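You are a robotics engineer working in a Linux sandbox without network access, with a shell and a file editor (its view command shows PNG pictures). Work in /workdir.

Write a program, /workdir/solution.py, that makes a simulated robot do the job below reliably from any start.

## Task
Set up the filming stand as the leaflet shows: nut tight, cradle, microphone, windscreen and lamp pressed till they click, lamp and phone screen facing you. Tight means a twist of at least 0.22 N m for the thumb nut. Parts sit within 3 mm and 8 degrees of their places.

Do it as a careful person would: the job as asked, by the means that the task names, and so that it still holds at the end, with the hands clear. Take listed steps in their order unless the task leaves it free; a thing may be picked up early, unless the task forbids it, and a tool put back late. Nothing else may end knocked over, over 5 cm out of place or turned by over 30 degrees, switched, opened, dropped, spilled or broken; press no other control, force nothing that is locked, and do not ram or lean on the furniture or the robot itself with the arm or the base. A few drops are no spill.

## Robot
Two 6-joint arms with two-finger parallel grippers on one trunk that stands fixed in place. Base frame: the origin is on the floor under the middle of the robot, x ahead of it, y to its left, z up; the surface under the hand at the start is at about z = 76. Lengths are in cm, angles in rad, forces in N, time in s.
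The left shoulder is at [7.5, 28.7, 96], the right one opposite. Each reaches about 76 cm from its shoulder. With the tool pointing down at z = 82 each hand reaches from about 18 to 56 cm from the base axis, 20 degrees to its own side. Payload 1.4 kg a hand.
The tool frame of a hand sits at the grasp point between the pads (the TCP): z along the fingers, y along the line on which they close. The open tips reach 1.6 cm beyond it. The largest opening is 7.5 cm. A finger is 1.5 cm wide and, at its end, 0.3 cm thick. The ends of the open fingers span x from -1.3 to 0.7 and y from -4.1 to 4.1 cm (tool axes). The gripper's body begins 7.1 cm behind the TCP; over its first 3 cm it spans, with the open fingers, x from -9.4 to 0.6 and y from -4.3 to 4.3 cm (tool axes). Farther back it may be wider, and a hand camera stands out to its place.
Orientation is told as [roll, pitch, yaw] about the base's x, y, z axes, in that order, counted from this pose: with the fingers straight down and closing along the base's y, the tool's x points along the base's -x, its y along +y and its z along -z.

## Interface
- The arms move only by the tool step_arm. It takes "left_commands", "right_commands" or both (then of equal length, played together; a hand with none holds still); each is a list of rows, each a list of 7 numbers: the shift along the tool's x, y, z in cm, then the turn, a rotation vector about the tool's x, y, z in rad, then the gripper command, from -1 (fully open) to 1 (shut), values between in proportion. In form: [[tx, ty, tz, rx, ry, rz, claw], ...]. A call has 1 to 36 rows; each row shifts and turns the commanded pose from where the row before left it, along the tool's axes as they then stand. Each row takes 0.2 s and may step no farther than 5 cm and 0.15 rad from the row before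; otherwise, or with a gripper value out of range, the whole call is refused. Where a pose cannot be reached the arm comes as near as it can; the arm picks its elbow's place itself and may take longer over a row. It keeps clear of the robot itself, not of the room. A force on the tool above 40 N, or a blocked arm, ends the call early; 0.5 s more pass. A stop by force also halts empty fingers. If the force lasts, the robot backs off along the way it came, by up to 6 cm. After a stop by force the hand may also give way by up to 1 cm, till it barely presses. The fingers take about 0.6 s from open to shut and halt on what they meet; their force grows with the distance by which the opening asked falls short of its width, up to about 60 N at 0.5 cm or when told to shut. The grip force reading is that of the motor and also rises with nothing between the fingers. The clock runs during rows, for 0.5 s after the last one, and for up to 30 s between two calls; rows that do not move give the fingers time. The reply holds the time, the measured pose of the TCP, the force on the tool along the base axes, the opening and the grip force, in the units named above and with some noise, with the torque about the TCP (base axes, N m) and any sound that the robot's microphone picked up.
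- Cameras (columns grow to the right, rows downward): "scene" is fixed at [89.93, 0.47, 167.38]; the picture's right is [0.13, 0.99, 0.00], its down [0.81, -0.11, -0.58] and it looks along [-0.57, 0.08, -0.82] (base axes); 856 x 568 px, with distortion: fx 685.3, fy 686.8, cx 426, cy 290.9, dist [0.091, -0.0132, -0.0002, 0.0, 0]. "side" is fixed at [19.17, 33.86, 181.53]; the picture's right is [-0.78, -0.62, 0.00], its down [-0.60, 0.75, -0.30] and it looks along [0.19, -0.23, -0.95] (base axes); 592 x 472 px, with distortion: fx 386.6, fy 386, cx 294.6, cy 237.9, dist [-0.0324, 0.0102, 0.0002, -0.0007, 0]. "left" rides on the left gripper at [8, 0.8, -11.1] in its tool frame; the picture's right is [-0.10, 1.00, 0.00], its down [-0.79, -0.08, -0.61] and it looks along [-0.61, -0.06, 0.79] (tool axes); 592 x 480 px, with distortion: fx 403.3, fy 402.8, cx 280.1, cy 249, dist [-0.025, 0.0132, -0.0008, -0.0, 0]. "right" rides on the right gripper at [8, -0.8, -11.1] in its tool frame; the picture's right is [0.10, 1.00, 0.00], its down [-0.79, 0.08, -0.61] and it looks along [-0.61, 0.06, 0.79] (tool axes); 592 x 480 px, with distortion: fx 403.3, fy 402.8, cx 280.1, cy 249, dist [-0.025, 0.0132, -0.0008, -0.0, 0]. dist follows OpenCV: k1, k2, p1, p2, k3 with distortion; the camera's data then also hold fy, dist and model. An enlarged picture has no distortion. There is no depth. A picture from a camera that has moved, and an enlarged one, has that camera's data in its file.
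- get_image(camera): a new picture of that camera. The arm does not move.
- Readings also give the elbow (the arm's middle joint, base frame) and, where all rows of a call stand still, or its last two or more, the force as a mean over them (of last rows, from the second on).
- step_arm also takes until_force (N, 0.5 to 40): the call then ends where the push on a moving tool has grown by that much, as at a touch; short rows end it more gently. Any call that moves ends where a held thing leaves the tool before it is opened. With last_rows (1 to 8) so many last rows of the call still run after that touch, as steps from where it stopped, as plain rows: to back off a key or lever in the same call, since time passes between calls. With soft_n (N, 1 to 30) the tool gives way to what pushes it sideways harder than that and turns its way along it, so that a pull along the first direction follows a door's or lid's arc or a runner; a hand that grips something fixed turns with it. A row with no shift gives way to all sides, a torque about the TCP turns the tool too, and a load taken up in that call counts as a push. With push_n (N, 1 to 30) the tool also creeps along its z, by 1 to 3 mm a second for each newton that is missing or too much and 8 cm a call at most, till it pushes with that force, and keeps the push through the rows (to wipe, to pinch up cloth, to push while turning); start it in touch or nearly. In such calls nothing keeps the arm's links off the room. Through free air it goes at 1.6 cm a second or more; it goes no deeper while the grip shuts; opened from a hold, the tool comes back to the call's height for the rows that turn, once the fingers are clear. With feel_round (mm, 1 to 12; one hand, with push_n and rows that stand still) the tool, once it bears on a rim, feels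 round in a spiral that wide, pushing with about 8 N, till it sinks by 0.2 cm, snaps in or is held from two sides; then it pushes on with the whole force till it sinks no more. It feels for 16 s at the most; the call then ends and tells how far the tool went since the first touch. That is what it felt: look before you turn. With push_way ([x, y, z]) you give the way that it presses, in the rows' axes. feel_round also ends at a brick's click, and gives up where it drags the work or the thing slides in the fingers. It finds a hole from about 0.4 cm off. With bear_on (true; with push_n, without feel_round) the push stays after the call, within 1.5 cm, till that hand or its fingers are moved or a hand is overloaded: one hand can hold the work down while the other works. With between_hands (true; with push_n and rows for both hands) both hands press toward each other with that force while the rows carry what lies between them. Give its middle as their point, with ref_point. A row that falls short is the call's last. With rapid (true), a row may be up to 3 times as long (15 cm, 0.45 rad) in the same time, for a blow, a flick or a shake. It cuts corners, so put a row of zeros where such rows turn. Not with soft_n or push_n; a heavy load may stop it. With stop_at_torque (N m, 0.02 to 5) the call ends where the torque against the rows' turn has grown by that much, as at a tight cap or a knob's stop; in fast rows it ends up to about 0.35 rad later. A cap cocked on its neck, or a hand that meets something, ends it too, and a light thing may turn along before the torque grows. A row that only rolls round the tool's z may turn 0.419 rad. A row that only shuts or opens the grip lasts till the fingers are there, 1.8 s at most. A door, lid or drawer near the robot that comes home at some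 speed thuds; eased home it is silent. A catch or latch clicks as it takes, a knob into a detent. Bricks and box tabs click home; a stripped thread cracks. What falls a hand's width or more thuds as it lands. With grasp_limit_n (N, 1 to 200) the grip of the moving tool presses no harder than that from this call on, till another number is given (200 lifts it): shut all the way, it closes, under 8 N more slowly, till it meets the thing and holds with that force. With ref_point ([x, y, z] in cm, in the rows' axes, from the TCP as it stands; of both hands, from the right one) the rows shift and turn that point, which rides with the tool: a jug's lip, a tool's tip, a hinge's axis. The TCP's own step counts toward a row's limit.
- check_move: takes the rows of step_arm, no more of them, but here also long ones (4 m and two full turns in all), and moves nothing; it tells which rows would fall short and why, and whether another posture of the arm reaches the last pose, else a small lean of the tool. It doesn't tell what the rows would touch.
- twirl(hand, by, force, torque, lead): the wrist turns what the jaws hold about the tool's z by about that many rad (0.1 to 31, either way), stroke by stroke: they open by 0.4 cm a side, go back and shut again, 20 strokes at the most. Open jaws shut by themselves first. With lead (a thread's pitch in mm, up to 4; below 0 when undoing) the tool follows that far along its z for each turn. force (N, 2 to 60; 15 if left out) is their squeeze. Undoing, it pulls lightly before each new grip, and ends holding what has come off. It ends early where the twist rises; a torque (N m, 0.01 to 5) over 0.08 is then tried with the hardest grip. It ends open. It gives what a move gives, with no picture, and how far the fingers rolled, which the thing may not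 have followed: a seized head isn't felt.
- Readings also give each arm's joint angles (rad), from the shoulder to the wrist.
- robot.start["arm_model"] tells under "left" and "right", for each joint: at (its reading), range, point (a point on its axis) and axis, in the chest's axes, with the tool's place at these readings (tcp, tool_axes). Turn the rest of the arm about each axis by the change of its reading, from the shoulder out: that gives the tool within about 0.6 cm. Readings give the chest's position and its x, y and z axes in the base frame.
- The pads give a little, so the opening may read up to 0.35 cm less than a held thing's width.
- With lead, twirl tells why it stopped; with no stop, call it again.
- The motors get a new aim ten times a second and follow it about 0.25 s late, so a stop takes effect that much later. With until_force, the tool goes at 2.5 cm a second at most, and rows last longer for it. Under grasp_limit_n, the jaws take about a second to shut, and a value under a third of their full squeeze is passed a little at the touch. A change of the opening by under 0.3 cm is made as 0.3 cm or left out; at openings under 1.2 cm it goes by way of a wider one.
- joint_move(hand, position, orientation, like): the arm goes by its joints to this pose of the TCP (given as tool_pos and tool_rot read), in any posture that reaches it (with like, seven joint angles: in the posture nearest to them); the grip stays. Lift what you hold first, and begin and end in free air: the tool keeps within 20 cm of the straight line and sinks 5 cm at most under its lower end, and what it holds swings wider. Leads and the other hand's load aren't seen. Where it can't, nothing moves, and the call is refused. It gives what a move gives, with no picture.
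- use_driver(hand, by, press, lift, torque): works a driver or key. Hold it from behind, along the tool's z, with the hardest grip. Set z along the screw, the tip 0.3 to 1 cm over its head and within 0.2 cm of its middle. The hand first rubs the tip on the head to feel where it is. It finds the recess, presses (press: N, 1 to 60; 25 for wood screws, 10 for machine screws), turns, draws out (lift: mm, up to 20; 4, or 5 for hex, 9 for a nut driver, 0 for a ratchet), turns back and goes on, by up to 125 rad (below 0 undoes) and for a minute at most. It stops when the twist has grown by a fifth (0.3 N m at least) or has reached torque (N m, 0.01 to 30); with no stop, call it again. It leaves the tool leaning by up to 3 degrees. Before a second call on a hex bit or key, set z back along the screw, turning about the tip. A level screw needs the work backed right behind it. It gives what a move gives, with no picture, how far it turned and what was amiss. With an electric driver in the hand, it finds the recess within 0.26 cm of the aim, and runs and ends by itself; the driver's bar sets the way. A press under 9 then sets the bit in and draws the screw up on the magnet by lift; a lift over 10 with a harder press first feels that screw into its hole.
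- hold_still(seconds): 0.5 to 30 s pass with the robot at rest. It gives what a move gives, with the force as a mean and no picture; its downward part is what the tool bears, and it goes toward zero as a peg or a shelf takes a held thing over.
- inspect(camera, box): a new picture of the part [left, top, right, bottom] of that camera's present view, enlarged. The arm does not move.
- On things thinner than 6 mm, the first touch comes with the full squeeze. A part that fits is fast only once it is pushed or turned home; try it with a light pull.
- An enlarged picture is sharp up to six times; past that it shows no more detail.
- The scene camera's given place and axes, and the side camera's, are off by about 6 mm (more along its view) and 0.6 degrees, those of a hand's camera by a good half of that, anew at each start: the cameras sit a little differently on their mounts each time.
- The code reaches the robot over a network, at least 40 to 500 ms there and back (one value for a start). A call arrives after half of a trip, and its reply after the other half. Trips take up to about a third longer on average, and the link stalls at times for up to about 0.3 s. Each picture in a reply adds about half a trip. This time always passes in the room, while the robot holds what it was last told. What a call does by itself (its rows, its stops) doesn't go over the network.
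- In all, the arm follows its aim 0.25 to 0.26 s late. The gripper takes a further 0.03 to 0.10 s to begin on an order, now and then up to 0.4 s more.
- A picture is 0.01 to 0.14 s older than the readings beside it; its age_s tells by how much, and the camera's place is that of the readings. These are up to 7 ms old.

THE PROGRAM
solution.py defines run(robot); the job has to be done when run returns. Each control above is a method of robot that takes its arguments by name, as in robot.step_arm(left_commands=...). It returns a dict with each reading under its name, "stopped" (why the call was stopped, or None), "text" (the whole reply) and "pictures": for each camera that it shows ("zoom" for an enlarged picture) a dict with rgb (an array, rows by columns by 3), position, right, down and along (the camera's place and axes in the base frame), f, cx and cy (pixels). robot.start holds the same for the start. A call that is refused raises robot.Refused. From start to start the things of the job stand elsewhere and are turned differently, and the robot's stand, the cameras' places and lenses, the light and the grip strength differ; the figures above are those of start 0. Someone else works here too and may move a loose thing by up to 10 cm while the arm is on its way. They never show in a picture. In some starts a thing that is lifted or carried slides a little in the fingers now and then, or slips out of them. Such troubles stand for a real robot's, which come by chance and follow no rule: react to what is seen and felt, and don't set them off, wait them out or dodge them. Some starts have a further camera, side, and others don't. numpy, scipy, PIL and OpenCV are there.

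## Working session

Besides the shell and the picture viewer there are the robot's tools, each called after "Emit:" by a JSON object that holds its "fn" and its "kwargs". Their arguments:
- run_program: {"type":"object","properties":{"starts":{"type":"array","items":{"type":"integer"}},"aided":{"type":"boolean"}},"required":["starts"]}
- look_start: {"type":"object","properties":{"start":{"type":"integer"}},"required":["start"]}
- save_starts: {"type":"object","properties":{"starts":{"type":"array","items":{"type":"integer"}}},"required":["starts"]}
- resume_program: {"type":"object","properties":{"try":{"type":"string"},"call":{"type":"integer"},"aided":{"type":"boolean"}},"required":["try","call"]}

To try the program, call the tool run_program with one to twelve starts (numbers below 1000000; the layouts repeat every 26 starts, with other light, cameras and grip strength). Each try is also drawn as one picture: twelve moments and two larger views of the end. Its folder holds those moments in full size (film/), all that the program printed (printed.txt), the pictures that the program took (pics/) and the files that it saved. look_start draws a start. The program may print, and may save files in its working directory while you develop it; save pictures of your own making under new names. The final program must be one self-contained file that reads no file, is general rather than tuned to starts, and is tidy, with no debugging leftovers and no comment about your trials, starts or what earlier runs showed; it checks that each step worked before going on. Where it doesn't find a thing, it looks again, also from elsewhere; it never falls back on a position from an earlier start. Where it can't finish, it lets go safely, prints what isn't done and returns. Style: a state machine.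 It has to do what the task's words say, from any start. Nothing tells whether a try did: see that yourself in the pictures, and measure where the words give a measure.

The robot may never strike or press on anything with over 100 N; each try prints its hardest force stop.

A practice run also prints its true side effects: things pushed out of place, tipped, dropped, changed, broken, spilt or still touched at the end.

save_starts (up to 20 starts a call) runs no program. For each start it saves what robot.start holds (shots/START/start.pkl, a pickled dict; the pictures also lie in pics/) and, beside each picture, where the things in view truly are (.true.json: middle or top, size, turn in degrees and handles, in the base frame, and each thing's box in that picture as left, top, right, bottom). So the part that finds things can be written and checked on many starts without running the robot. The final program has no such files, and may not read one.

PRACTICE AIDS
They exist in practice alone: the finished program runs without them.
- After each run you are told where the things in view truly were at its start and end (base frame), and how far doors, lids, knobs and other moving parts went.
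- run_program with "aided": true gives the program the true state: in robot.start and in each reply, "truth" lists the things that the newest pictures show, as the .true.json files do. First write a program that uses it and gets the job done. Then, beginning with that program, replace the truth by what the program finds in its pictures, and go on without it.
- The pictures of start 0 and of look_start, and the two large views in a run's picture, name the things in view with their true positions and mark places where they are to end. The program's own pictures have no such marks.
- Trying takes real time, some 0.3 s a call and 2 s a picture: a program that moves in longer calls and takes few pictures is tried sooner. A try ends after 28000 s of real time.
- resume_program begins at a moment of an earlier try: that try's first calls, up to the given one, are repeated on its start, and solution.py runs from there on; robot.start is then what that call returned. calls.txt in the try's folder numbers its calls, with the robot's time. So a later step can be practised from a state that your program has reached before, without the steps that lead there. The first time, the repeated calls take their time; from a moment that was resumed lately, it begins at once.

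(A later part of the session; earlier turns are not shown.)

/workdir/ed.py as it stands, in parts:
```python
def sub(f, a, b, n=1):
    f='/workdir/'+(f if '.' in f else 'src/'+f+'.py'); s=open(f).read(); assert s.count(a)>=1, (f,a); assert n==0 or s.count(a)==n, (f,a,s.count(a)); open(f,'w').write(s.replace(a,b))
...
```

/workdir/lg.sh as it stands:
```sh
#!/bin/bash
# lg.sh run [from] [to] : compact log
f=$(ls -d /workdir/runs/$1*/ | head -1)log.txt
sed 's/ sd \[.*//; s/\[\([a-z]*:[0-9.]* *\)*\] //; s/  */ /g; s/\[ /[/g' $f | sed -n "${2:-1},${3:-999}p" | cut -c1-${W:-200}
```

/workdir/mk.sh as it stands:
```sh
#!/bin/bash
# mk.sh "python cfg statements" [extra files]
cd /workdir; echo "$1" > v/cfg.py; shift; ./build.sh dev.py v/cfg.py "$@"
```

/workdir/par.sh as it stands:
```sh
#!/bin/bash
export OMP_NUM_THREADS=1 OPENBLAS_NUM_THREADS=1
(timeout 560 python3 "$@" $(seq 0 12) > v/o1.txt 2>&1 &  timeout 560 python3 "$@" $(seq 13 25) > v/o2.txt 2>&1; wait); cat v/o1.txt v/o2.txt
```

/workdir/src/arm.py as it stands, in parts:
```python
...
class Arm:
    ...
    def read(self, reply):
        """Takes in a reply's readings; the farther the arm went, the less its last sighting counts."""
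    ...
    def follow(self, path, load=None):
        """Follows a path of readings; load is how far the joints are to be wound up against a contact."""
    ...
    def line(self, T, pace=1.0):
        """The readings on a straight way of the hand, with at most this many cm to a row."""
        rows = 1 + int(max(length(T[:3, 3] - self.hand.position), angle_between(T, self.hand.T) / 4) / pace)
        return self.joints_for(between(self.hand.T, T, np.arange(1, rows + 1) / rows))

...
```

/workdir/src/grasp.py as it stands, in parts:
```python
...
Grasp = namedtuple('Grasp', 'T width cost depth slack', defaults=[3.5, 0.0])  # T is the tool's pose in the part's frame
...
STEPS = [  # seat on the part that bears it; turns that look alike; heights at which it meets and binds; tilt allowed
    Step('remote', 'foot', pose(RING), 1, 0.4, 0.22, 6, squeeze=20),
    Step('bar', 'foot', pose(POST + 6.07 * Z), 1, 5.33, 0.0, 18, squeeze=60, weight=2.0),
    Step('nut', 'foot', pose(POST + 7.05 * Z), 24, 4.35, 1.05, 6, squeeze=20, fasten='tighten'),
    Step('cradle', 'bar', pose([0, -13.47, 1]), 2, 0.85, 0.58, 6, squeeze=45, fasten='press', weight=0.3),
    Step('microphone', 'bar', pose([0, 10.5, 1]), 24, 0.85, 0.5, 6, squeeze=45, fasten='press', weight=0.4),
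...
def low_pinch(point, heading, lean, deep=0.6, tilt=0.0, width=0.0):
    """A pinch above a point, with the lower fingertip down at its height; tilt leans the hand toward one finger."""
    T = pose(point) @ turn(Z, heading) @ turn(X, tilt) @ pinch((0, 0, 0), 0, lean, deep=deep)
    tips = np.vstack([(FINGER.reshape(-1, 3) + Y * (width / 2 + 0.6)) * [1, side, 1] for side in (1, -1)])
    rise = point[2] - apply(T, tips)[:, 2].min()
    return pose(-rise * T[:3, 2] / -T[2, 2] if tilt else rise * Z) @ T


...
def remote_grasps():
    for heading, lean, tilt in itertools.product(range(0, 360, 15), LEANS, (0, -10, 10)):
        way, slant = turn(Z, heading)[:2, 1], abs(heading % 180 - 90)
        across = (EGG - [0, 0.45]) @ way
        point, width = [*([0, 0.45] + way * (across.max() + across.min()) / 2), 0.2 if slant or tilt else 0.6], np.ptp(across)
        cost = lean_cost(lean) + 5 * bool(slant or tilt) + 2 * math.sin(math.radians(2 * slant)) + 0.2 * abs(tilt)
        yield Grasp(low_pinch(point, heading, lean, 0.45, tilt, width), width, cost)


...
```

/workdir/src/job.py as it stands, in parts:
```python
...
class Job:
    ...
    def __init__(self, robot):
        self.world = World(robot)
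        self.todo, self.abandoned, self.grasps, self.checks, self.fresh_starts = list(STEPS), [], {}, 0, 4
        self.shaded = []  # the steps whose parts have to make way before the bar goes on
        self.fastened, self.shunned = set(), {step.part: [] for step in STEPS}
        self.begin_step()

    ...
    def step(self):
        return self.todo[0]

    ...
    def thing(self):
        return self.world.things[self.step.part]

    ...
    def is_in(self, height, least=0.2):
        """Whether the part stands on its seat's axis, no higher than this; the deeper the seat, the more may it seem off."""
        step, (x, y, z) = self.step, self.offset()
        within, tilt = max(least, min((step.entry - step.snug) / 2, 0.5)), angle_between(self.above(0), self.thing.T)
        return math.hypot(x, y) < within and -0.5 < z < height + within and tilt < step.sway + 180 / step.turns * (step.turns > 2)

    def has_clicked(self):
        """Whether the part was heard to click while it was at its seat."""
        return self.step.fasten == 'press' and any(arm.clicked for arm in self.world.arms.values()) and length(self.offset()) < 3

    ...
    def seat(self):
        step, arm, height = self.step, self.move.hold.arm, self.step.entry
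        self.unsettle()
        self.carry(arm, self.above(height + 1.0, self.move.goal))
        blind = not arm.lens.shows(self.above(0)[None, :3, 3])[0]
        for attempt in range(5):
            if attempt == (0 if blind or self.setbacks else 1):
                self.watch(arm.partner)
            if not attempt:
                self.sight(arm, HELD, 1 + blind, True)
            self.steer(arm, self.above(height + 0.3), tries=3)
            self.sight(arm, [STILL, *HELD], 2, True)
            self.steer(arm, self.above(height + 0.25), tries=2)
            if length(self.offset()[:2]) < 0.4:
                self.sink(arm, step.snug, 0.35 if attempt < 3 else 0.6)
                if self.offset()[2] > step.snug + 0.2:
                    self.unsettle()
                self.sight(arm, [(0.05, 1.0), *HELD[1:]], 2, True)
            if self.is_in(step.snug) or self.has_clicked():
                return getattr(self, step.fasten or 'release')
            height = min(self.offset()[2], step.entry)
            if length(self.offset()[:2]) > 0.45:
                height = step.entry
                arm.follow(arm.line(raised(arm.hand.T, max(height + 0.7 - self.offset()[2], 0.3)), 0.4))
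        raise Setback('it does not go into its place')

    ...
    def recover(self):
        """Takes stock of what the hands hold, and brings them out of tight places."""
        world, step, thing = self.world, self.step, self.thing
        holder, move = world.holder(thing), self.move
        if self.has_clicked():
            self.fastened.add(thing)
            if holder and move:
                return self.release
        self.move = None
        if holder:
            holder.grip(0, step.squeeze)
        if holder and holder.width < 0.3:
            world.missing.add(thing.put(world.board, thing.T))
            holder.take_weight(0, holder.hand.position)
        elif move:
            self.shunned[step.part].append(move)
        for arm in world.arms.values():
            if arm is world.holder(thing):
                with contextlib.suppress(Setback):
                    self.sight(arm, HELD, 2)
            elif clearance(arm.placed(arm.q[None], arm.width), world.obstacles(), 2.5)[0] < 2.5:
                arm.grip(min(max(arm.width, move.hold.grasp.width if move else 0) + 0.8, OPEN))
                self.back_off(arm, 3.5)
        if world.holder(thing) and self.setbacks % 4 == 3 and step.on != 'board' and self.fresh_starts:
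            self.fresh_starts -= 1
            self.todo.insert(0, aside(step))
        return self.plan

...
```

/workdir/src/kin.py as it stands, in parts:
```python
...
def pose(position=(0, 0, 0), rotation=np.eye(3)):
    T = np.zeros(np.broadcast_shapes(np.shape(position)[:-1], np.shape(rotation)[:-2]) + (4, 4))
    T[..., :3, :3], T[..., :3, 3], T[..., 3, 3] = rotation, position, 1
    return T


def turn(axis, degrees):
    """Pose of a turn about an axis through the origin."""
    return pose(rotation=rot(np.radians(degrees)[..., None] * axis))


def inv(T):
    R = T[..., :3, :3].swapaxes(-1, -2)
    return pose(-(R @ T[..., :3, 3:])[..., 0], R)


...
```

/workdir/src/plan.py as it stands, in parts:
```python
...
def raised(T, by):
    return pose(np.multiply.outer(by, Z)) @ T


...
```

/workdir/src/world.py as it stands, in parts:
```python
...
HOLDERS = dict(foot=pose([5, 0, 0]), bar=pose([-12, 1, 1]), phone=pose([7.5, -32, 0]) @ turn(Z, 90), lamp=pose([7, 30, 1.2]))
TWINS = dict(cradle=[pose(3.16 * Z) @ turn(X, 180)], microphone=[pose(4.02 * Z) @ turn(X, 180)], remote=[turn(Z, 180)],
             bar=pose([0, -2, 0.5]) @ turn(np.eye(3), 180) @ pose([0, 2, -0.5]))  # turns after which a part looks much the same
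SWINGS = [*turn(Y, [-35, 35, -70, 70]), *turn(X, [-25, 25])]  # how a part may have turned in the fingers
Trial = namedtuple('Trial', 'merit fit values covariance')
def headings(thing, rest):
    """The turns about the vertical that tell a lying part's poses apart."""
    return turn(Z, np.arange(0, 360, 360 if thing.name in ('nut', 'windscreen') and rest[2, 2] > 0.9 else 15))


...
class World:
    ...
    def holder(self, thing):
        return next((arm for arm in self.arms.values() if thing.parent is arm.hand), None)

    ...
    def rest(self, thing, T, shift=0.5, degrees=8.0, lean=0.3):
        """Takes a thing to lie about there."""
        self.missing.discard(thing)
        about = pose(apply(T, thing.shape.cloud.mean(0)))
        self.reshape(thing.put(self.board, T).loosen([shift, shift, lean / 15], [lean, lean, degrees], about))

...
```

```bash
cd /workdir && cat ed.py && cat t27.py && cat > v/e100.py <<'E'
exec(open('ed.py').read())
sub('world', '''        """Takes a thing to lie about there."""
        self.missing.discard(thing)
''', '''        """Takes a thing to lie about there; a round one on its side is rolled so that its x points down."""
        self.missing.discard(thing)
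        if thing.name in ROUND and abs(T[2, 2]) < 0.8:
            T = T @ turn(Z, math.degrees(math.atan2(-T[2, 1], -T[2, 0])))
''')
sub('world', "360 if thing.name in ('nut', 'windscreen') and rest[2, 2] > 0.9 else 15", "360 if thing.name in ROUND and rest[2, 2] > 0.9 else 15")
sub('world', "TWINS = dict(", "ROUND = ('nut', 'microphone', 'windscreen')\nTWINS = dict(")
sub('grasp', '''        yield Grasp(low_pinch(point, heading, lean, 0.45, tilt, width), width, cost)
''', '''        T = low_pinch(point, heading, lean, 0.45, tilt, width)
        yield Grasp(T, width, cost)
        yield Grasp(pose(1.17 * Z) @ turn(Y, 180) @ T, width, cost + 5)
''')
E
python3 v/e100.py && ./mk.sh pass
```

```text
def sub(f, a, b, n=1):
    f='/workdir/'+(f if '.' in f else 'src/'+f+'.py'); s=open(f).read(); assert s.count(a)>=1, (f,a); assert n==0 or s.count(a)==n, (f,a,s.count(a)); open(f,'w').write(s.replace(a,b))
def redef(f, name, text):
    """replace a def (method or function) by new text"""
    import re
    f='/workdir/'+(f if '.' in f else 'src/'+f+'.py'); L=open(f).read().split('\n')
    idx=[i for i,l in enumerate(L) if re.match(r'\s*(def|class) '+name+r'\b',l) and (len(l)-len(l.lstrip()))==(len(text)-len(text.lstrip(' ')))]
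    assert len(idx)==1,(name,idx); i=idx[0]; ind=len(L[i])-len(L[i].lstrip()); j=i+1
    while j<len(L) and (not L[j].strip() or len(L[j])-len(L[j].lstrip())>ind): j+=1
    while not L[j-1].strip(): j-=1
    open(f,'w').write('\n'.join(L[:i]+text.rstrip('\n').split('\n')+L[j:]))
# t27.py part starts : routes from fallen poses
exec(open('tools.py').read())
class Fake: pass
part=sys.argv[1]; G=None
def kinds(W,th,rng):
    B=W.board.T; m=pose(-th.shape.middle); home=apply(inv(B)@th.T,th.shape.middle)*[1,1,0]
    def lay(R,xy,z=0):
        T=pose(xy)@R@m; return B@raised(T,z-apply(T,th.shape.cloud)[:,2].min())
    def free(R,sd,head=180):
        for _ in range(400):
            T=lay(turn(Z,rng.uniform(-head,head))@R,home+rng.normal(0,sd,3)*[1,1,0]); c=apply(inv(B)@T,th.shape.middle)
            if abs(c[0])<16 and abs(c[1])<42 and clearance([(th.shape,raised(T,0.2)[None],0.)],W.obstacles([th]),.5)[0]>0.1: return T
    if part=='bar':
        for s in (1,-1): yield f'lean{s}',lay(turn(Y,28*s),home+[s*3.7,rng.normal(0,2),0])
        yield 'flat',free(pose(),5,15); yield 'flip',lay(turn(Y,180),home+[1,1,0],1.03); yield 'flipflat',free(turn(Y,180),5,15)
        for s in (1,-1): yield f'edge{s}',free(turn(Y,90*s),5,15)
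    elif part=='phone':
        for s in (1,-1):
            yield f'lean{s}',lay(turn(Z,90+rng.normal(0,15))@turn(Y,106*s),home+[0,3*s,0]); yield f'flat{s}',free(turn(Y,90*s),8); yield f'flat{s}',free(turn(Y,90*s),8)
    elif part=='lamp':
        for s in (1,-1,1,-1): yield f'flat{s}',free(turn(Y,90*s),10)
    elif part=='remote':
        yield 'up',free(pose(),6); yield 'flip',free(turn(Y,180),6); yield 'flip',free(turn(Y,180),6)
    else:
        for k,R in enumerate(FALLS[part]*(6//len(FALLS[part]))): yield f'f{k%len(FALLS[part])}',free(R,6)
for s in map(int,sys.argv[2:]):
    if s not in (0,4,6,8,10,5,18,19,20,21,15): continue
    r=Fake(); r.start=start(s); W=World(r); P=true_poses(s); W.missing=set(); W.board.put(None,P['board']); rng=np.random.default_rng(s)
    for n,t in W.things.items(): t.put(W.board,P[n])
    line=f"{s} {P['board'][:2,3].round()}"
    for st in STEPS:
        th=W.things[st.part]; seats=W.things[st.on].T@st.seat@turn(Z,np.arange(st.turns)*360/st.turns)
        if st.part==part:
            G=G or usable_grasps(th,W.arms['left'])
            for name,T in list(kinds(W,th,rng)):
                if T is None: continue
                th.put(W.board,T)
                for slack in (0,.3,.6):
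                    R=Route(W,st,[g._replace(slack=g.slack+slack) for g in G],seats,[]); m=R.solve()
                    if m: break
                line+=f' {name}:'+('FAIL'+str(apply(T,th.shape.middle)[:2].round().astype(int).tolist()) if not m else '+'*int(slack/.3))
                while m: line+=m.hold.arm.side[0].upper()+('^' if m.aloft else '_' if m.onward else ''); m=m.onward
            break
        th.put(W.things[st.on],seats[0])
    print(line,flush=True)
```

```bash
cd /workdir && time ./par.sh t27.py remote
```

```text
0 [42. 10.] up:R_L flip:R^L flip:R^L_R
4 [47. 10.] up:R_L flip:R^L flip:R^L
5 [37. 15.] up:R_L flip:R^L flip:R^L
6 [42. -5.] up:R_L flip:R^L flip:R^L
8 [42. 15.] up:R_L flip:+R^L flip:R^L
10 [52.  0.] up:R flip:R^L flip:R^L
15 [47.  0.] up:R_L flip:FAIL[63, -35] flip:R^L
18 [37.  0.] up:R_R flip:R^L_R flip:R^L
19 [47. -5.] up:R flip:R^L flip:R^L
20 [42.  0.] up:R flip:R^L flip:R^L
21 [52.  5.] up:R_L flip:R^L flip:R^L
real	1m11.795s
user	2m7.292s
sys	0m0.323s
```

```bash
cd /workdir && sed -n '/^class Outline/,$p' src/vision.py; cat exp.py
```

```text
class Outline:
    """The points of a thing's edges that a view should show."""

    def __init__(self, view, body, others=(), spacing=7.0, border=4):
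        self.view, self.body, shape = view, body, body.shape
        eye = apply(inv(body.T), view.camera.position)
        facing = np.einsum('nkc,nc->nk', shape.normals, unit(eye - shape.ends.mean(1)))
        front = facing > 0
        contour = front[:, 0] != front[:, 1]
        keep = np.flatnonzero(contour | (shape.drawn & (facing.min(1) > 0.1)))
        ends = apply(inv(view.camera.T) @ body.T, shape.ends[keep])
        depth = np.maximum(ends[..., 2].mean(1), 8)
        spans = view.f * length(np.cross(ends[:, 1] - ends[:, 0], unit(ends.mean(1)))) / depth + 1e-9
        total = np.r_[0, np.cumsum(spans)]
        marks = np.arange(spacing / 2, total[-1], spacing)
        k = np.searchsorted(total, marks) - 1
        a, b = shape.ends[keep[k], 0], shape.ends[keep[k], 1]
        points = a + (b - a) * ((marks - total[k]) / spans[k])[:, None]
        seen = np.flatnonzero(view.shows(apply(body.T, points), [o for o in others if o is not body], border))
        seen = seen[~shape.hides(eye, points[seen])]
        edge = keep[k[seen]]
        self.points, self.tangents = points[seen], unit(b - a)[seen]
        contrast = (TONES[shape.tones[edge]] * (front[edge] * [1, -1])[..., None]).sum(1)
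        self.kind = np.where(contrast[:, 1] != 0, 2, np.where(contrast[:, 0] != 0, 1, 0))
        self.sign = np.where(np.where(self.kind == 2, contrast[:, 1], contrast[:, 0]) < 0, -1.0, 1.0)
        self.weight = np.where(contour[edge] | (self.kind > 0), 1.0, 0.4)

    def __len__(self):
        return len(self.points)

    def place(self):
        """Pixels, edge normals (toward the brighter or redder side) and pixel motion for a twist of the thing."""
        world = apply(self.body.T, self.points)
        self.uv, depth = self.view.project(world)
        axes = self.view.camera.T[:3, :3].T
        slope = (self.uv - self.view.centre)[..., None] * axes[2]
        motion = (self.view.f * axes[:2] - slope) / np.maximum(depth, 0.5)[:, None, None]
        self.motion = np.concatenate([motion, -motion @ skew(world)], 2)
        along = unit(np.einsum('nij,nj->ni', motion, self.tangents @ self.body.T[:3, :3].T))
        self.normal = np.c_[along[:, 1], -along[:, 0]] * self.sign[:, None]
        return self

    def candidates(self, reach):
        """The strongest edges across each point: their pixels and strengths."""
        across = np.arange(-reach - 2, reach + 3.0)
        along = np.array([-2.0, 0, 2])[:, None, None, None] * np.c_[-self.normal[:, 1], self.normal[:, 0]][:, None]
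        colour = self.view.colours(self.uv[:, None] + across[:, None] * self.normal[:, None] + along).mean(0)
        step, level = colour[:, 2:] - colour[:, :-2], (colour[:, 2:] + colour[:, :-2]) / 2
        size, change = length(step), step / (level + 14)
        agrees = np.where(self.kind[:, None] == 2, change[..., 0] - change[..., 1], change.sum(2)) > 0
        contrast = length(change)[:, 1:-1]
        before, here, after = size[:, :-2], size[:, 1:-1], size[:, 2:]
        strength = contrast ** 2 / (contrast ** 2 + 0.11 ** 2) * ((here >= before) & (here > after) & (here > 3.5))
        strength *= np.where(agrees[:, 1:-1] | (self.kind[:, None] == 0), 1.0, np.where(self.kind == 1, 0.4, 0.1)[:, None])
        offset = across[2:-2] + 0.5 * (before - after) / np.minimum(before - 2 * here + after, -1e-6) * (strength > 0)
        best = np.argsort(-strength, 1)[:, :4]
        self.strengths = np.take_along_axis(strength, best, 1)
        self.found = self.uv[:, None] + np.take_along_axis(offset, best, 1)[..., None] * self.normal[:, None]
        return self

    def misfit(self, tolerance):
        """Distance to the likeliest edge (pixels), and how far it is to be trusted."""
        gaps = ((self.found - self.uv[:, None]) * self.normal[:, None]).sum(2)
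        trust = self.strengths / (1 + (gaps / tolerance) ** 2) ** 2
        rows, best = np.arange(len(gaps)), trust.argmax(1)
        return gaps[rows, best], trust[rows, best]


class Fit:
    """Changes the belief, within its doubts, till the things' edges lie on those in the views."""

    def __init__(self, belief, views, bodies, others=()):
        self.belief, self.home, self.others = belief, belief.values(), others
        self.pairs = [(v, b) for v in views for b in bodies if len(Outline(v, b, others, 9.0, -15)) > 2]
        doubts, ways = np.linalg.eigh(belief.covariance)
        root = ways * np.sqrt(np.maximum(doubts, 0))
        twists = [(b.jacobian() - v.camera.jacobian()) @ root for v, b in self.pairs]
        _, sizes, ways = np.linalg.svd(np.vstack([np.zeros((1, len(root))), *twists]), full_matrices=False)
        ways = ways[:max(1, (sizes > 1e-6).sum())].T
        self.root, self.twists = root @ ways, {pair: t @ ways for pair, t in zip(self.pairs, twists)}
        self.state = np.zeros(ways.shape[1])
        self.quality, self.shares, self.evidence = 0.0, {}, {}

    def set(self, state):
        self.state = state
        self.belief.set(self.home, self.root @ state)

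    def outlines(self, spacing, border=4):
        made = (Outline(view, body, self.others, spacing, border) for view, body in self.pairs)
        return [o.place() for o in made if len(o) > 1]

    def guesses(self, count):
        """Likely states from a random search that narrows step by step."""
        rng, parts, outlines = np.random.default_rng(0), [], self.outlines(7.0, -15)
        for o in outlines:
            pick = np.flatnonzero(rng.random(len(o)) < max(320 / sum(map(len, outlines)), 25 / len(o)))
            direction = np.round(np.arctan2(o.normal[:, 1], o.normal[:, 0]) * 8 / math.pi).astype(int)
            group = o.kind * 16 + direction % np.where(o.kind, 16, 8)
            parts.append((o.view, o.uv[pick], o.motion[pick] @ self.twists[o.view, o.body], group[pick], o.weight[pick]))
        if not parts:
            return []
        rows = np.vstack([part[2].reshape(-1, len(self.state)) for part in parts])
        spread, ways = np.linalg.eigh(rows.T @ rows / len(rows))
        spread = np.sqrt(np.maximum(spread, 1e-9))
        if spread.max() < 1.5:
            return []
        spread, ways = spread[spread > 0.8], ways[:, spread > 0.8]
        states = np.vstack([0 * spread, 1.2 * rng.standard_normal((2500, len(spread)))])
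        for slack in [s for s in SLACKS if s < max(0.7 * spread.max(), 5)]:
            scores = np.zeros(len(states))
            for view, uv, jacobian, groups, weight in parts:
                moved = (uv[..., None] + jacobian @ ways @ states.T + 0.5) / (slack // 2)
                for g in np.unique(groups):
                    image, k = view.response(g // 16, g % 16)[slack], groups == g
                    u, v = moved[k, 0].astype(int), moved[k, 1].astype(int)
                    inside = (u >= 0) & (v >= 0) & (u < image.shape[1]) & (v < image.shape[0])
                    scores += weight[k] @ np.where(inside, image[v * inside, u * inside], 50) / 255
            scores = scores / sum(part[4].sum() for part in parts) - 0.006 * (states ** 2).sum(1)
            order = np.argsort(-scores)[:400]
            pixels, free, kept = states[order] * spread, np.ones(len(order), bool), []
            while free.any() and len(kept) < 24:
                kept.append(np.argmax(free))
                free &= length(pixels - pixels[kept[-1]]) > max(0.5 * slack, 2.5)
            best = states[order[kept]]
            jitter = rng.standard_normal((60, *best.shape)) * np.minimum(0.4 * slack / spread, 0.6)
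            states = np.vstack([best, *(best + jitter * rng.uniform(0.3, 1.2, (60, 1, 1)))])
        return list(best[:count] @ ways.T)

    def refine(self, tolerances, spacing):
        """Robust least squares from the present state; gives the share of the edges that is borne out."""
        self.quality, self.shares = 0.0, {}
        for tolerance in tolerances:
            outlines = [o.candidates(int(2 * tolerance + 2)) for o in self.outlines(spacing)]
            for _ in range(3):
                information, pull, self.evidence = np.eye(len(self.state)), -self.state, {}
                for o in outlines:
                    (gaps, trust), twists = o.misfit(tolerance), self.twists[o.view, o.body]
                    rows = np.einsum('ni,nij->nj', o.normal, o.motion)
                    weighted = rows.T * trust * o.weight * spacing / 7 / (EDGE_NOISE * tolerance) ** 2
                    self.evidence[o] = weighted @ rows
                    information, pull = information + twists.T @ self.evidence[o] @ twists, pull + twists.T @ weighted @ gaps
                self.set(self.state + np.linalg.solve(information, pull))
                outlines = [o.place() for o in outlines]
        for o in outlines:
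            self.shares[o.body] = self.shares.get(o.body, 0) + np.array([o.misfit(1.8)[1] @ o.weight, o.weight.sum()])
        got, of = sum(self.shares.values(), np.zeros(2))
        self.quality = got / (of + 4)
        return self.quality

    def solve(self, count=3):
        """Searches, refines the best guesses and keeps the one that the views bear out best."""
        results = []
        for guess in [self.state, *self.guesses(count)]:
            self.set(guess)
            results.append((self.refine((3.5, 2.0, 1.3), 12.0) - 0.003 * self.state @ self.state, self.state))
        self.set(max(results, key=lambda r: r[0])[1])
        self.refine((1.6, 1.0), 6.0)
        return self

    def share(self, body):
        got, of = self.shares.get(body, (0, 0))
        return got / (of + 4)

    def support(self, body):
        """How many more of a thing's edge points are borne out than would be by chance."""
        got, of = self.shares.get(body, (0, 0))
        return got - 0.3 * of

    def keep(self):
        """Lessens the belief's doubts by what the views told; no view of a thing is trusted beyond its model."""
        information = np.eye(len(self.state))
        for o, evidence in self.evidence.items():
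            flaws, twists = adjoint(pose(apply(o.body.T, o.points.mean(0)))) * MODEL_FLAWS, self.twists[o.view, o.body]
            information += twists.T @ np.linalg.solve(np.eye(6) + evidence @ flaws @ flaws.T, evidence) @ twists
        self.belief.covariance -= self.root @ (np.eye(len(self.state)) - np.linalg.inv(information)) @ self.root.T

    def drop(self):
        self.belief.set(self.home)
def experiment(job, spy):
    """scripted slip-outs: the fingers open a little at some point after the pick"""
    W = job.world; job.survey(); job.shaded = []
    rng = np.random.default_rng(int(spy.start['pictures']['scene']['rgb'].sum()) + CFG.get('seed', 0))
    by = {s.part: s for s in STEPS}
    def nominal(step): return (W.things['foot'].T if step.on == 'foot' else nominal(by[step.on])) @ step.seat
    seats = job.seats
    job.seats = lambda step: seats(step) if step.on == 'board' else nominal(step) @ turn(Z, np.arange(step.turns) * 360 / step.turns)
    follow, plan = Arm.follow, {}
    def slipping(arm, path, load=None):
        name = job.step.part
        if name in plan and W.holder(job.thing) is arm and load is None:
            path = np.array(path); p = (arm.pose_at(path) @ job.thing.value)[:, :3, 3]
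            far = length(p - job.picked_at[0][:3, 3]) > plan[name]
            if far.any():
                k = far.argmax(); out('  SLIP', name, plan.pop(name), p[k])
                follow(arm, path[:k + 1]); arm.claw = float(np.clip(1 - 2 * (arm.width + 0.5) / OPEN, -1, 1))
                follow(arm, np.array([*path[k:k + 4], *[path[min(k + 3, len(path) - 1)]] * 2]))
                if W.holder(job.thing): follow(arm, arm.line(raised(arm.hand.T, 1.0)))
                raise Setback('scripted slip')
        return follow(arm, path, load)
    Arm.follow = slipping
    def seat():
        out('  RECOVERED' if job.step.part not in plan else '  carry', job.step.part)
        arm = job.move.hold.arm
        job.carry(arm, job.above(job.step.entry + 1.0, job.move.goal))
        job.sight(arm, HELD, 1)
        job.todo[0] = aside(job.step); job.begin_step(); plan.pop(job.step.part, 0)
        return job.plan
    real = job.seat
    job.seat = lambda: real() if job.step.on == 'board' or job.step.part in ('remote', 'bar', 'lamp') else seat()
    job.todo = [by[n] for n in CFG['parts']]
    for s in job.todo: plan[s.part] = rng.uniform(2.0, 7.0)
    job.check = lambda: None
    for s in list(job.todo):
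        job.todo = [s]; job.abandoned = []; job.begin_step(); job.run(job.plan)
```

```bash
cd /workdir && cat > v/e101.py <<'E'
exec(open('ed.py').read())
sub('world', '''TWINS = dict(cradle=[pose(3.16 * Z) @ turn(X, 180)], microphone=[pose(4.02 * Z) @ turn(X, 180)], remote=[turn(Z, 180)],
             bar=pose([0, -2, 0.5]) @ turn(np.eye(3), 180) @ pose([0, 2, -0.5]))  # turns after which a part looks much the same
''', '''TWINS = dict(  # turns after which a part looks much the same
    cradle=[half_turn(X, 1.58 * Z)], microphone=[half_turn(X, 2.01 * Z)],
    remote=[half_turn(axis, 0.585 * Z) for axis in (Y, Z)], bar=half_turn(np.eye(3), [0, -2, 0.5]))
''')
sub('kin', '''def inv(T):''', '''def half_turn(axis, point):
    return pose(point) @ turn(axis, 180) @ pose(np.negative(point))


def inv(T):''')
sub('grasp', 'pose(1.17 * Z) @ turn(Y, 180) @ T', 'half_turn(Y, 0.585 * Z) @ T')
sub('job', 'if self.is_in(step.snug) or self.has_clicked():', 'if self.is_in(step.snug + (0 if step.fasten else 0.05 * attempt)) or self.has_clicked():')
sub('job', 'self.setbacks % 4 == 3', 'self.setbacks % 3 == 2')
sub('job', 'list(STEPS), [], {}, 0, 4', 'list(STEPS), [], {}, 0, 6')
sub('exp.py', "if W.holder(job.thing): follow(arm, arm.line(raised(arm.hand.T, 1.0)))", "if W.holder(job.thing): follow(arm, arm.line(raised(arm.hand.T, 4.0), 0.4))")
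E
python3 v/e101.py && ./mk.sh pass
```

```text
(no output)
```

Emit:
{"fn": "run_program", "kwargs": {"starts": [64,66,67,68,70,71,72,73,74,76]}}

```text
start 64: the program ran to its end; ended at 1198 s after 513 calls; force stops 0; side effects: none; picture: runs/036_start64/film.png
truly, at the start (base frame, cm): shutter remote middle [53.4, -31.9, 77.5], turned -12.0 degrees; cross bar middle [30.0, 4.0, 78.4], turned -90.0 degrees; pink phone middle [49.5, -27.0, 84.2], turned 0.0 degrees; thumb nut middle [43.3, -20.1, 77.6], turned -139.0 degrees; phone cradle middle [28.3, -22.3, 77.7], turned 110.0 degrees; microphone middle [33.4, 27.5, 77.9], turned 167.0 degrees; foam windscreen middle [39.0, 28.5, 78.9], turned 164.0 degrees; small ring lamp middle [49.0, 35.0, 87.6], turned -90.0 degrees; filming stand work board middle [42.0, 5.0, 78.0], turned -90.0 degrees; filming stand foot middle [47.0, 5.0, 82.6], turned -90.0 degrees
truly, at the end (base frame, cm): shutter remote middle [44.3, 5.0, 78.9], turned -90.0 degrees; cross bar middle [49.8, 2.9, 83.4], turned -91.0 degrees; pink phone middle [49.6, -8.6, 91.8], turned -92.0 degrees; thumb nut middle [49.8, 5.0, 84.6], turned -157.0 degrees; phone cradle middle [49.6, -8.6, 85.0], turned 88.0 degrees; microphone middle [50.1, 15.4, 86.6], turned -165.0 degrees; foam windscreen middle [50.1, 15.4, 90.0], turned 70.0 degrees; small ring lamp middle [49.8, 5.0, 95.7], turned -90.0 degrees
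truly, parts that move: laptop lid turns from 0 (shut) to 125 (open) degrees: 110.1 at the start, 110.1 to 110.1 on the way, 110.1 at the end
nut: it does not show where it was
The stand is set up.

start 66: the program ran to its end; ended at 1105 s after 580 calls; force stops 0; side effects: none; picture: runs/036_start66/film.png
truly, at the start (base frame, cm): shutter remote middle [50.2, -34.9, 77.5], turned -74.0 degrees; cross bar middle [40.0, -1.0, 78.4], turned -90.0 degrees; pink phone middle [59.5, -32.0, 84.2], turned 0.0 degrees; thumb nut middle [51.0, -17.7, 77.6], turned 56.0 degrees; phone cradle middle [40.2, -22.7, 77.7], turned 24.0 degrees; microphone middle [51.0, 15.4, 78.0], turned -42.0 degrees; foam windscreen middle [46.7, 24.6, 78.9], turned -100.0 degrees; small ring lamp middle [59.0, 30.0, 87.6], turned -90.0 degrees; filming stand work board middle [52.0, 0.0, 78.0], turned -90.0 degrees; filming stand foot middle [57.0, 0.0, 82.6], turned -90.0 degrees
truly, at the end (base frame, cm): shutter remote middle [54.2, -0.1, 78.9], turned -90.0 degrees; cross bar middle [59.7, -2.1, 83.4], turned -92.0 degrees; pink phone middle [59.2, -13.6, 91.9], turned -92.0 degrees; thumb nut middle [59.8, 0.0, 84.6], turned 33.0 degrees; phone cradle middle [59.3, -13.5, 85.1], turned 88.0 degrees; microphone middle [60.2, 10.4, 86.6], turned 164.0 degrees; foam windscreen middle [60.2, 10.4, 90.0], turned -72.0 degrees; small ring lamp middle [59.8, 0.0, 95.7], turned -89.0 degrees
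The stand is set up.

start 67: the program ran to its end; ended at 1253 s after 591 calls; force stops 0; side effects: none; picture: runs/036_start67/film.png
truly, at the start (base frame, cm): shutter remote middle [54.5, -38.6, 77.5], turned -71.0 degrees; cross bar middle [35.0, -1.0, 78.4], turned -90.0 degrees; pink phone middle [54.5, -32.0, 84.2], turned 0.0 degrees; thumb nut middle [53.0, -21.9, 77.6], turned 39.0 degrees; phone cradle middle [33.2, -27.6, 77.7], turned -158.0 degrees; microphone middle [46.8, 21.9, 77.9], turned -20.0 degrees; foam windscreen middle [35.2, 24.7, 78.9], turned 177.0 degrees; small ring lamp middle [54.0, 30.0, 87.6], turned -90.0 degrees; filming stand work board middle [47.0, 0.0, 78.0], turned -90.0 degrees; filming stand foot middle [52.0, 0.0, 82.6], turned -90.0 degrees
truly, at the end (base frame, cm): shutter remote middle [49.2, 0.0, 78.9], turned -89.0 degrees; cross bar middle [54.8, -2.0, 83.4], turned -91.0 degrees; pink phone middle [54.5, -13.5, 91.8], turned -92.0 degrees; thumb nut middle [54.8, 0.0, 84.6], turned 46.0 degrees; phone cradle middle [54.5, -13.5, 85.0], turned 88.0 degrees; microphone middle [55.0, 10.5, 86.6], turned 150.0 degrees; foam windscreen middle [55.0, 10.5, 90.0], turned -141.0 degrees; small ring lamp middle [54.8, 0.0, 95.7], turned -90.0 degrees
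remote: it does not show where it was
The stand is set up.

start 68: the program ran to its end; ended at 1104 s after 521 calls; force stops 0; side effects: none; picture: runs/036_start68/film.png
truly, at the start (base frame, cm): shutter remote middle [56.2, -28.5, 77.5], turned -128.0 degrees; cross bar middle [35.0, 9.0, 78.4], turned -90.0 degrees; pink phone middle [54.5, -22.0, 84.2], turned 0.0 degrees; thumb nut middle [61.8, -7.4, 77.6], turned -28.0 degrees; phone cradle middle [29.1, -1.3, 77.3], turned 92.0 degrees; microphone middle [48.5, 27.7, 77.9], turned 103.0 degrees; foam windscreen middle [38.0, 36.4, 78.9], turned -91.0 degrees; small ring lamp middle [54.0, 40.0, 87.6], turned -90.0 degrees; filming stand work board middle [47.0, 10.0, 78.0], turned -90.0 degrees; filming stand foot middle [52.0, 10.0, 82.6], turned -90.0 degrees
truly, at the end (base frame, cm): shutter remote middle [49.2, 10.0, 78.9], turned -90.0 degrees; cross bar middle [54.8, 8.0, 83.4], turned -91.0 degrees; pink phone middle [54.5, -3.6, 91.8], turned -94.0 degrees; thumb nut middle [54.8, 10.0, 84.6], turned 27.0 degrees; phone cradle middle [54.5, -3.5, 85.0], turned 86.0 degrees; microphone middle [55.1, 20.5, 86.6], turned -110.0 degrees; foam windscreen middle [55.1, 20.5, 90.0], turned -162.0 degrees; small ring lamp middle [54.8, 10.0, 95.7], turned -89.0 degrees; dragon t-shirt middle [45.4, -65.4, 80.1], its own corners (two of the hem, then the upper outer ends) [[31.9, -61.0, 76.2], [45.5, -63.6, 76.1], [36.9, -73.0, 76.3], [38.5, -57.6, 76.1]], the middle of its top edge [59.4, -66.3, 76.9], 13% lying open
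cradle: no hold takes it to its place
cradle: stopped in row 1 (left hand): the held thing left the tool; the commanded pose is now the measured one
The stand is set up.

start 70: the program ran to its end; ended at 891 s after 473 calls; force stops 0; side effects: none; picture: runs/036_start70/film.png
truly, at the start (base frame, cm): shutter remote middle [47.9, -39.3, 77.5], turned 81.0 degrees; cross bar middle [25.0, -1.0, 78.4], turned -90.0 degrees; pink phone middle [44.5, -32.0, 84.2], turned 0.0 degrees; thumb nut middle [32.2, -13.0, 77.6], turned 107.0 degrees; phone cradle middle [26.5, -24.6, 77.7], turned 176.0 degrees; microphone middle [39.4, 23.1, 77.9], turned -73.0 degrees; foam windscreen middle [32.9, 27.1, 78.9], turned -124.0 degrees; small ring lamp middle [44.0, 30.0, 87.6], turned -90.0 degrees; filming stand work board middle [37.0, 0.0, 78.0], turned -90.0 degrees; filming stand foot middle [42.0, 0.0, 82.6], turned -90.0 degrees
truly, at the end (base frame, cm): shutter remote middle [39.1, 0.0, 78.9], turned -90.0 degrees; cross bar middle [44.8, -2.0, 83.4], turned -90.0 degrees; pink phone middle [44.8, -13.4, 91.9], turned -90.0 degrees; thumb nut middle [44.8, 0.0, 84.6], turned 41.0 degrees; phone cradle middle [44.8, -13.5, 85.1], turned 89.0 degrees; microphone middle [44.9, 10.5, 86.6], turned 149.0 degrees; foam windscreen middle [44.9, 10.5, 90.0], turned 137.0 degrees; small ring lamp middle [44.8, 0.0, 95.7], turned -90.0 degrees
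truly, parts that move: laptop lid turns from 0 (shut) to 125 (open) degrees: 110.1 at the start, 110.1 to 110.1 on the way, 110.1 at the end
windscreen: it did not click
The stand is set up.

start 71: the program ran to its end; ended at 1358 s after 556 calls; force stops 0; side effects: none; picture: runs/036_start71/film.png
truly, at the start (base frame, cm): shutter remote middle [45.9, -38.0, 77.5], turned -96.0 degrees; cross bar middle [35.0, -6.0, 78.4], turned -90.0 degrees; pink phone middle [54.5, -37.0, 84.2], turned 0.0 degrees; thumb nut middle [30.5, -30.4, 77.6], turned 128.0 degrees; phone cradle middle [50.3, -23.4, 77.7], turned -71.0 degrees; microphone middle [47.4, 15.8, 78.1], turned 31.0 degrees; foam windscreen middle [35.5, 27.0, 78.9], turned -173.0 degrees; small ring lamp middle [54.0, 25.0, 87.6], turned -90.0 degrees; filming stand work board middle [47.0, -5.0, 78.0], turned -90.0 degrees; filming stand foot middle [52.0, -5.0, 82.6], turned -90.0 degrees
truly, at the end (base frame, cm): shutter remote middle [49.2, -5.0, 78.9], turned -90.0 degrees; cross bar middle [54.7, -7.0, 83.4], turned -93.0 degrees; pink phone middle [54.2, -18.4, 91.9], turned -94.0 degrees; thumb nut middle [54.8, -5.0, 84.6], turned 128.0 degrees; phone cradle middle [54.2, -18.5, 85.1], turned 86.0 degrees; microphone middle [55.3, 5.4, 86.5], turned 174.0 degrees; foam windscreen middle [55.3, 5.4, 90.0], turned 123.0 degrees; small ring lamp middle [54.8, -5.0, 95.7], turned -90.0 degrees
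The stand is set up.

start 72: the program ran to its end; ended at 1153 s after 531 calls; force stops 0; side effects: none; picture: runs/036_start72/film.png
truly, at the start (base frame, cm): shutter remote middle [31.5, -28.9, 77.5], turned -79.0 degrees; cross bar middle [30.0, -1.0, 78.4], turned -90.0 degrees; pink phone middle [49.5, -32.0, 84.2], turned 0.0 degrees; thumb nut middle [52.9, -25.6, 77.6], turned -54.0 degrees; phone cradle middle [45.0, -20.1, 77.7], turned -153.0 degrees; microphone middle [43.9, 22.8, 77.9], turned -20.0 degrees; foam windscreen middle [33.7, 24.0, 78.9], turned -73.0 degrees; small ring lamp middle [49.0, 30.0, 87.6], turned -90.0 degrees; filming stand work board middle [42.0, 0.0, 78.0], turned -90.0 degrees; filming stand foot middle [47.0, 0.0, 82.6], turned -90.0 degrees
truly, at the end (base frame, cm): shutter remote middle [44.2, 0.0, 78.9], turned -91.0 degrees; cross bar middle [49.8, -2.0, 83.4], turned -89.0 degrees; pink phone middle [50.0, -13.5, 91.8], turned -90.0 degrees; thumb nut middle [49.8, 0.0, 84.6], turned 21.0 degrees; phone cradle middle [50.0, -13.5, 85.0], turned 91.0 degrees; microphone middle [49.6, 10.5, 86.5], turned -179.0 degrees; foam windscreen middle [49.6, 10.5, 90.0], turned -32.0 degrees; small ring lamp middle [49.8, 0.0, 95.7], turned -89.0 degrees
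nut: it does not show where it was
The stand is set up.

start 73: the program ran to its end; ended at 1311 s after 611 calls; force stops 0; side effects: none; picture: runs/036_start73/film.png
truly, at the start (base frame, cm): shutter remote middle [44.6, -32.9, 77.5], turned -21.0 degrees; cross bar middle [40.0, 4.0, 78.4], turned -90.0 degrees; pink phone middle [59.5, -27.0, 84.2], turned 0.0 degrees; thumb nut middle [56.9, -36.2, 77.6], turned -137.0 degrees; phone cradle middle [43.9, -16.5, 77.7], turned -99.0 degrees; microphone middle [50.8, 31.1, 77.9], turned -179.0 degrees; foam windscreen middle [40.7, 31.9, 78.9], turned -52.0 degrees; small ring lamp middle [59.0, 35.0, 87.6], turned -90.0 degrees; filming stand work board middle [52.0, 5.0, 78.0], turned -90.0 degrees; filming stand foot middle [57.0, 5.0, 82.6], turned -90.0 degrees
truly, at the end (base frame, cm): shutter remote middle [54.2, 5.0, 78.9], turned -90.0 degrees; cross bar middle [59.8, 3.0, 83.4], turned -90.0 degrees; pink phone middle [59.8, -8.5, 91.8], turned -91.0 degrees; thumb nut middle [59.8, 5.0, 84.6], turned -82.0 degrees; phone cradle middle [59.8, -8.5, 85.0], turned 89.0 degrees; microphone middle [59.9, 15.5, 86.6], turned -163.0 degrees; foam windscreen middle [59.9, 15.5, 90.0], turned -111.0 degrees; small ring lamp middle [59.8, 5.0, 95.7], turned -89.0 degrees
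truly, parts that move: laptop lid turns from 0 (shut) to 125 (open) degrees: 110.1 at the start, 110.1 to 110.1 on the way, 110.1 at the end
nut: stopped in row 8 (right hand): the held thing left the tool; the commanded pose is now the measured one
The stand is set up.

start 74: the program ran to its end; ended at 1193 s after 529 calls; force stops 0; side effects: none; picture: runs/036_start74/film.png
truly, at the start (base frame, cm): shutter remote middle [37.3, -39.4, 77.5], turned -131.0 degrees; cross bar middle [30.0, -6.0, 78.4], turned -90.0 degrees; pink phone middle [49.5, -37.0, 84.2], turned 0.0 degrees; thumb nut middle [53.3, -26.2, 77.6], turned -19.0 degrees; phone cradle middle [30.3, -24.6, 77.7], turned -16.0 degrees; microphone middle [46.3, 12.4, 77.9], turned 127.0 degrees; foam windscreen middle [34.1, 27.1, 78.9], turned -147.0 degrees; small ring lamp middle [49.0, 25.0, 87.6], turned -90.0 degrees; filming stand work board middle [42.0, -5.0, 78.0], turned -90.0 degrees; filming stand foot middle [47.0, -5.0, 82.6], turned -90.0 degrees
truly, at the end (base frame, cm): shutter remote middle [44.3, -5.0, 78.9], turned -90.0 degrees; cross bar middle [49.8, -7.0, 83.4], turned -88.0 degrees; pink phone middle [50.2, -18.5, 91.8], turned -88.0 degrees; thumb nut middle [49.8, -5.0, 84.6], turned 5.0 degrees; phone cradle middle [50.2, -18.5, 85.0], turned -88.0 degrees; microphone middle [49.5, 5.5, 86.6], turned -89.0 degrees; foam windscreen middle [49.5, 5.5, 90.0], turned 126.0 degrees; small ring lamp middle [49.8, -5.0, 95.7], turned -90.0 degrees; filming stand work board middle [42.0, -5.0, 78.0], turned -90.0 degrees
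bar: stopped in row 8 (right hand): the held thing left the tool; the commanded pose is now the measured one
cradle: stopped in row 17 (right hand): the held thing left the tool; the commanded pose is now the measured one
The stand is set up.

start 76: the program ran to its end; ended at 219 s after 88 calls; force stops 0; side effects: none; picture: runs/036_start76/film.png
truly, at the start (base frame, cm): shutter remote middle [33.7, -35.5, 77.5], turned 49.0 degrees; cross bar middle [25.0, -1.0, 78.4], turned -90.0 degrees; pink phone middle [44.5, -32.0, 84.2], turned 0.0 degrees; thumb nut middle [38.2, -16.2, 77.6], turned -135.0 degrees; phone cradle middle [30.1, -26.0, 77.7], turned 150.0 degrees; microphone middle [40.0, 21.9, 77.9], turned -82.0 degrees; foam windscreen middle [30.5, 32.3, 78.9], turned 21.0 degrees; small ring lamp middle [44.0, 30.0, 87.6], turned -90.0 degrees; filming stand work board middle [37.0, 0.0, 78.0], turned -90.0 degrees; filming stand foot middle [42.0, 0.0, 82.6], turned -90.0 degrees; leaflet middle [67.0, 0.0, 89.3], turned -90.0 degrees
truly, at the end (base frame, cm): shutter remote middle [26.0, -33.9, 77.5], turned 90.0 degrees; cross bar middle [25.0, -1.0, 78.4], turned -90.0 degrees; pink phone middle [44.5, -32.0, 84.2], turned 0.0 degrees; thumb nut middle [38.2, -16.2, 77.6], turned -135.0 degrees; phone cradle middle [30.1, -26.0, 77.7], turned 151.0 degrees; microphone middle [40.5, 22.0, 78.0], turned 8.0 degrees; foam windscreen middle [30.5, 32.3, 78.9], turned 21.0 degrees; small ring lamp middle [44.0, 30.0, 87.6], turned -90.0 degrees
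remote: it does not show where it was
remote: the right hand fell short
remote: the right hand fell short
remote: the right hand fell short
remote: the right hand fell short
remote: the right hand fell short
remote: the right hand fell short
remote: the right hand fell short
remote: the right hand fell short
remote: the right hand fell short
remote: the right hand fell short
remote: the right hand fell short
Not done: remote, bar, nut, cradle, microphone, windscreen, phone, lamp
```

```bash
cd /workdir && W=330 ./lg.sh 036_start76 1 70
```

```text
== 0 remote survey clock 0 real 1 cpu 1 mem 89
 find win 0.70 [31.1 32.1 78.8] up[-0. -0. 1.] nut 0.82 [38.3 -16.5 77.6] up[-0. -0. 1.] rem 0.68 [33.7 -35.8 77.5] up[-0. 0. 1.] cra 0.59 [30.1 -26.3 77.7] up[-1. 0. -0.] mic 0.60 [40.5 21.7 77.8] up[-1. 0. 0.]
== 6 remote plan clock 19 real 84 cpu 21 mem 371
 route R3.3[0. 0.4 2.3] [33.4 -36.1 79.2] h-109 l0 > [39.5 0. 80.6] h-157 l0 cost 4.5
== 6 remote pick clock 19 real 90 cpu 24 mem 371
 10 see remote 0.00 v0 togrip [1.3 -1.7 -62.9]mm [0.8 0.1 0. ]
 13 see remote 0.00 v0 togrip [1.4 -1.5 -63.1]mm [0.9 0.1 0. ]
 !! SETBACK it does not show where it was
== 13 remote recover clock 45 real 151 cpu 33 mem 371
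== 13 remote plan clock 45 real 151 cpu 33 mem 371
== 13 remote search clock 45 real 151 cpu 33 mem 371
 closer remote [(0.6, [26.0, -35.0, 78.0]), (0.44, [25.0, -36.0, 78.0]), (0.4, [26.0, -35.0, 78.0]), (0.35, [26.0, -35.0, 78.0])] -> 0.86
 find rem 0.86 [25.7 -35. 77.5] up[0. 0. 1.]
== 23 remote plan clock 74 real 220 cpu 51 mem 503
 route R3.3[0. 0.6 2.3] [25.3 -35.4 79.2] h-177 l1 > [29.8 -34.8 79.2] h-135 l0 _ R3.3[0. -0.1 2.3] [29.8 -34.2 79.3] h-91 l24 > [39.4 -0.5 80.6] h90 l24 cost 7.0
== 23 remote pick clock 74 real 231 cpu 55 mem 503
 28 see remote 0.88 v26 togrip [2. 1.3 -64.9]mm [-1.2 0.4 0.1]
 29 settle True in 1 err [0.1 -0.1 -0.3] 0.5deg margin 0.59
 30 see remote 0.87 v41 togrip [0.9 -0.5 -18.3]mm [-0.5 0. 0.5]
 31 settle True in 1 err [-0.9 -0.4 0.3] 0.5deg margin 0.54
 32 see remote 0.86 v57 togrip [0.9 0.4 -0.4]mm [0.2 -0.5 0.2]
 32 settle True in 0 err [-0.9 -0.4 0.4] 0.6deg margin 0.54
 33 grip right 0.0 20 -> 3.24 15.8
 36 see remote 0.70 v72 inhand 
== 36 remote plan clock 127 real 288 cpu 62 mem 503
 route R3.3[-0. 0.7 2.2] [25.3 -35.3 81.8] h-142 l0 > [25.7 -34.9 79.1] h103 l1 _ R3.3[0. -0.1 2.3] [25.7 -34.1 79.2] h-91 l24 > [39.4 -0.5 80.6] h90 l24 cost 6.3
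== 36 remote set_down clock 127 real 288 cpu 63 mem 503
 38 see remote 0.65 v86 inhand [0.1 -0.2 -0.2]mm [0.1 -0.3 -0. ]
 39 settle True in 1 err [0.4 1.1 0. ] 0.3deg margin 0.45
 40 push rows 3 F [-1.4 0.3 4.5] M [-0.04 0.02 0. ] w 3.24 off [-131.7 -339.8 -13.4]
 43 see remote 0.90 v96 togrip [0.7 -0.2 -68.4]mm [0.5 -0.4 -0.1]
== 43 remote plan clock 145 real 325 cpu 67 mem 503
 route R3.3[0. -0.1 2.3] [25.7 -34. 79.2] h-91 l24 > [39.4 -0.5 80.6] h90 l24 cost 1.8
== 43 remote pick clock 145 real 327 cpu 68 mem 503
 >> 45 right hand out of reach, approached as far as the arm can: row 19 (row 19: the arm would meet the robot's body; short by 0.2 cm and 0.07 rad)
 !! SETBACK the right hand fell short
== 47 remote recover clock 157 real 340 cpu 69 mem 503
== 47 remote plan clock 157 real 340 cpu 69 mem 503
 route R3.3[0. -0.1 2.3] [25.7 -34. 79.2] h-91 l24 > [39.4 -0.5 80.6] h90 l24 cost 3.3
== 47 remote pick clock 157 real 341 cpu 70 mem 503
 >> 49 right hand out of reach, approached as far as the arm can: row 4 (row 4: the arm would meet the robot's body; short by 0.3 cm and 0.052 rad)
 !! SETBACK the right hand fell short
== 51 remote recover clock 164 real 347 cpu 70 mem 503
== 51 remote plan clock 164 real 347 cpu 70 mem 503
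 route R3.3[0. 0.4 2.3] [25.7 -34.5 79.2] h-115 l0 > [39.4 -0. 80.6] h-175 l0 cost 3.6
== 51 remote pick clock 164 real 350 cpu 71 mem 503
 >> 53 right hand out of reach, approached as far as the arm can: row 3 (row 3: the arm would meet the robot's body; short by 0.1 cm and 0.052 rad)
 !! SETBACK the right hand fell short
== 54 remote recover clock 169 real 355 cpu 71 mem 503
== 54 remote plan clock 169 real 355 cpu 71 mem 503
 route R3.3[0. -0.1 2.3] [25.7 -34. 79.2] h-91 l24 > [39.4 -0.5 80.6] h90 l24 cost 4.8
== 54 remote pick clock 169 real 357 cpu 72 mem 503
 >> 56 right hand out of reach, approached as far as the arm can: row 4 (row 4: the arm would meet the robot's body; short by 0.3 cm and 0.052 rad)
 !! SETBACK the right hand fell short
== 57 remote recover clock 175 real 363 cpu 72 mem 503
== 57 remote plan clock 175 real 363 cpu 72 mem 503
 route R3.3[0. 0.4 2.3] [25.7 -34.5 79.2] h-115 l0 > [39.4 -0. 80.6] h-175 l0 cost 5.1
== 57 remote pick clock 175 real 364 cpu 74 mem 503
 >> 59 right hand out of reach, approached as far as the arm can: row 3 (row 3: the arm would meet the robot's body; short by 0.1 cm and 0.07 rad)
 !! SETBACK the right hand fell short
== 60 remote recover clock 180 real 370 cpu 74 mem 503
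== 60 remote plan clock 180 real 370 cpu 74 mem 503
 route R3.3[0. -0.1 2.3] [25.7 -34. 79.2] h-91 l24 > [39.4 -0.5 80.6] h90 l24 cost 6.3
== 60 remote pick clock 180 real 374 cpu 76 mem 503
 >> 62 right hand out of reach, approached as far as the arm can: row 2 (row 2: the arm would meet the robot's body; short by 0.3 cm and 0.017 rad)
 !! SETBACK the right hand fell short
== 63 remote recover clock 186 real 380 cpu 76 mem 503
== 63 remote plan clock 186 real 380 cpu 76 mem 503
 route R3.3[0. 0.4 2.3] [25.7 -34.5 79.2] h-115 l0 > [39.4 -0. 80.6] h-175 l0 cost 6.6
== 63 remote pick clock 186 real 384 cpu 77 mem 503
```

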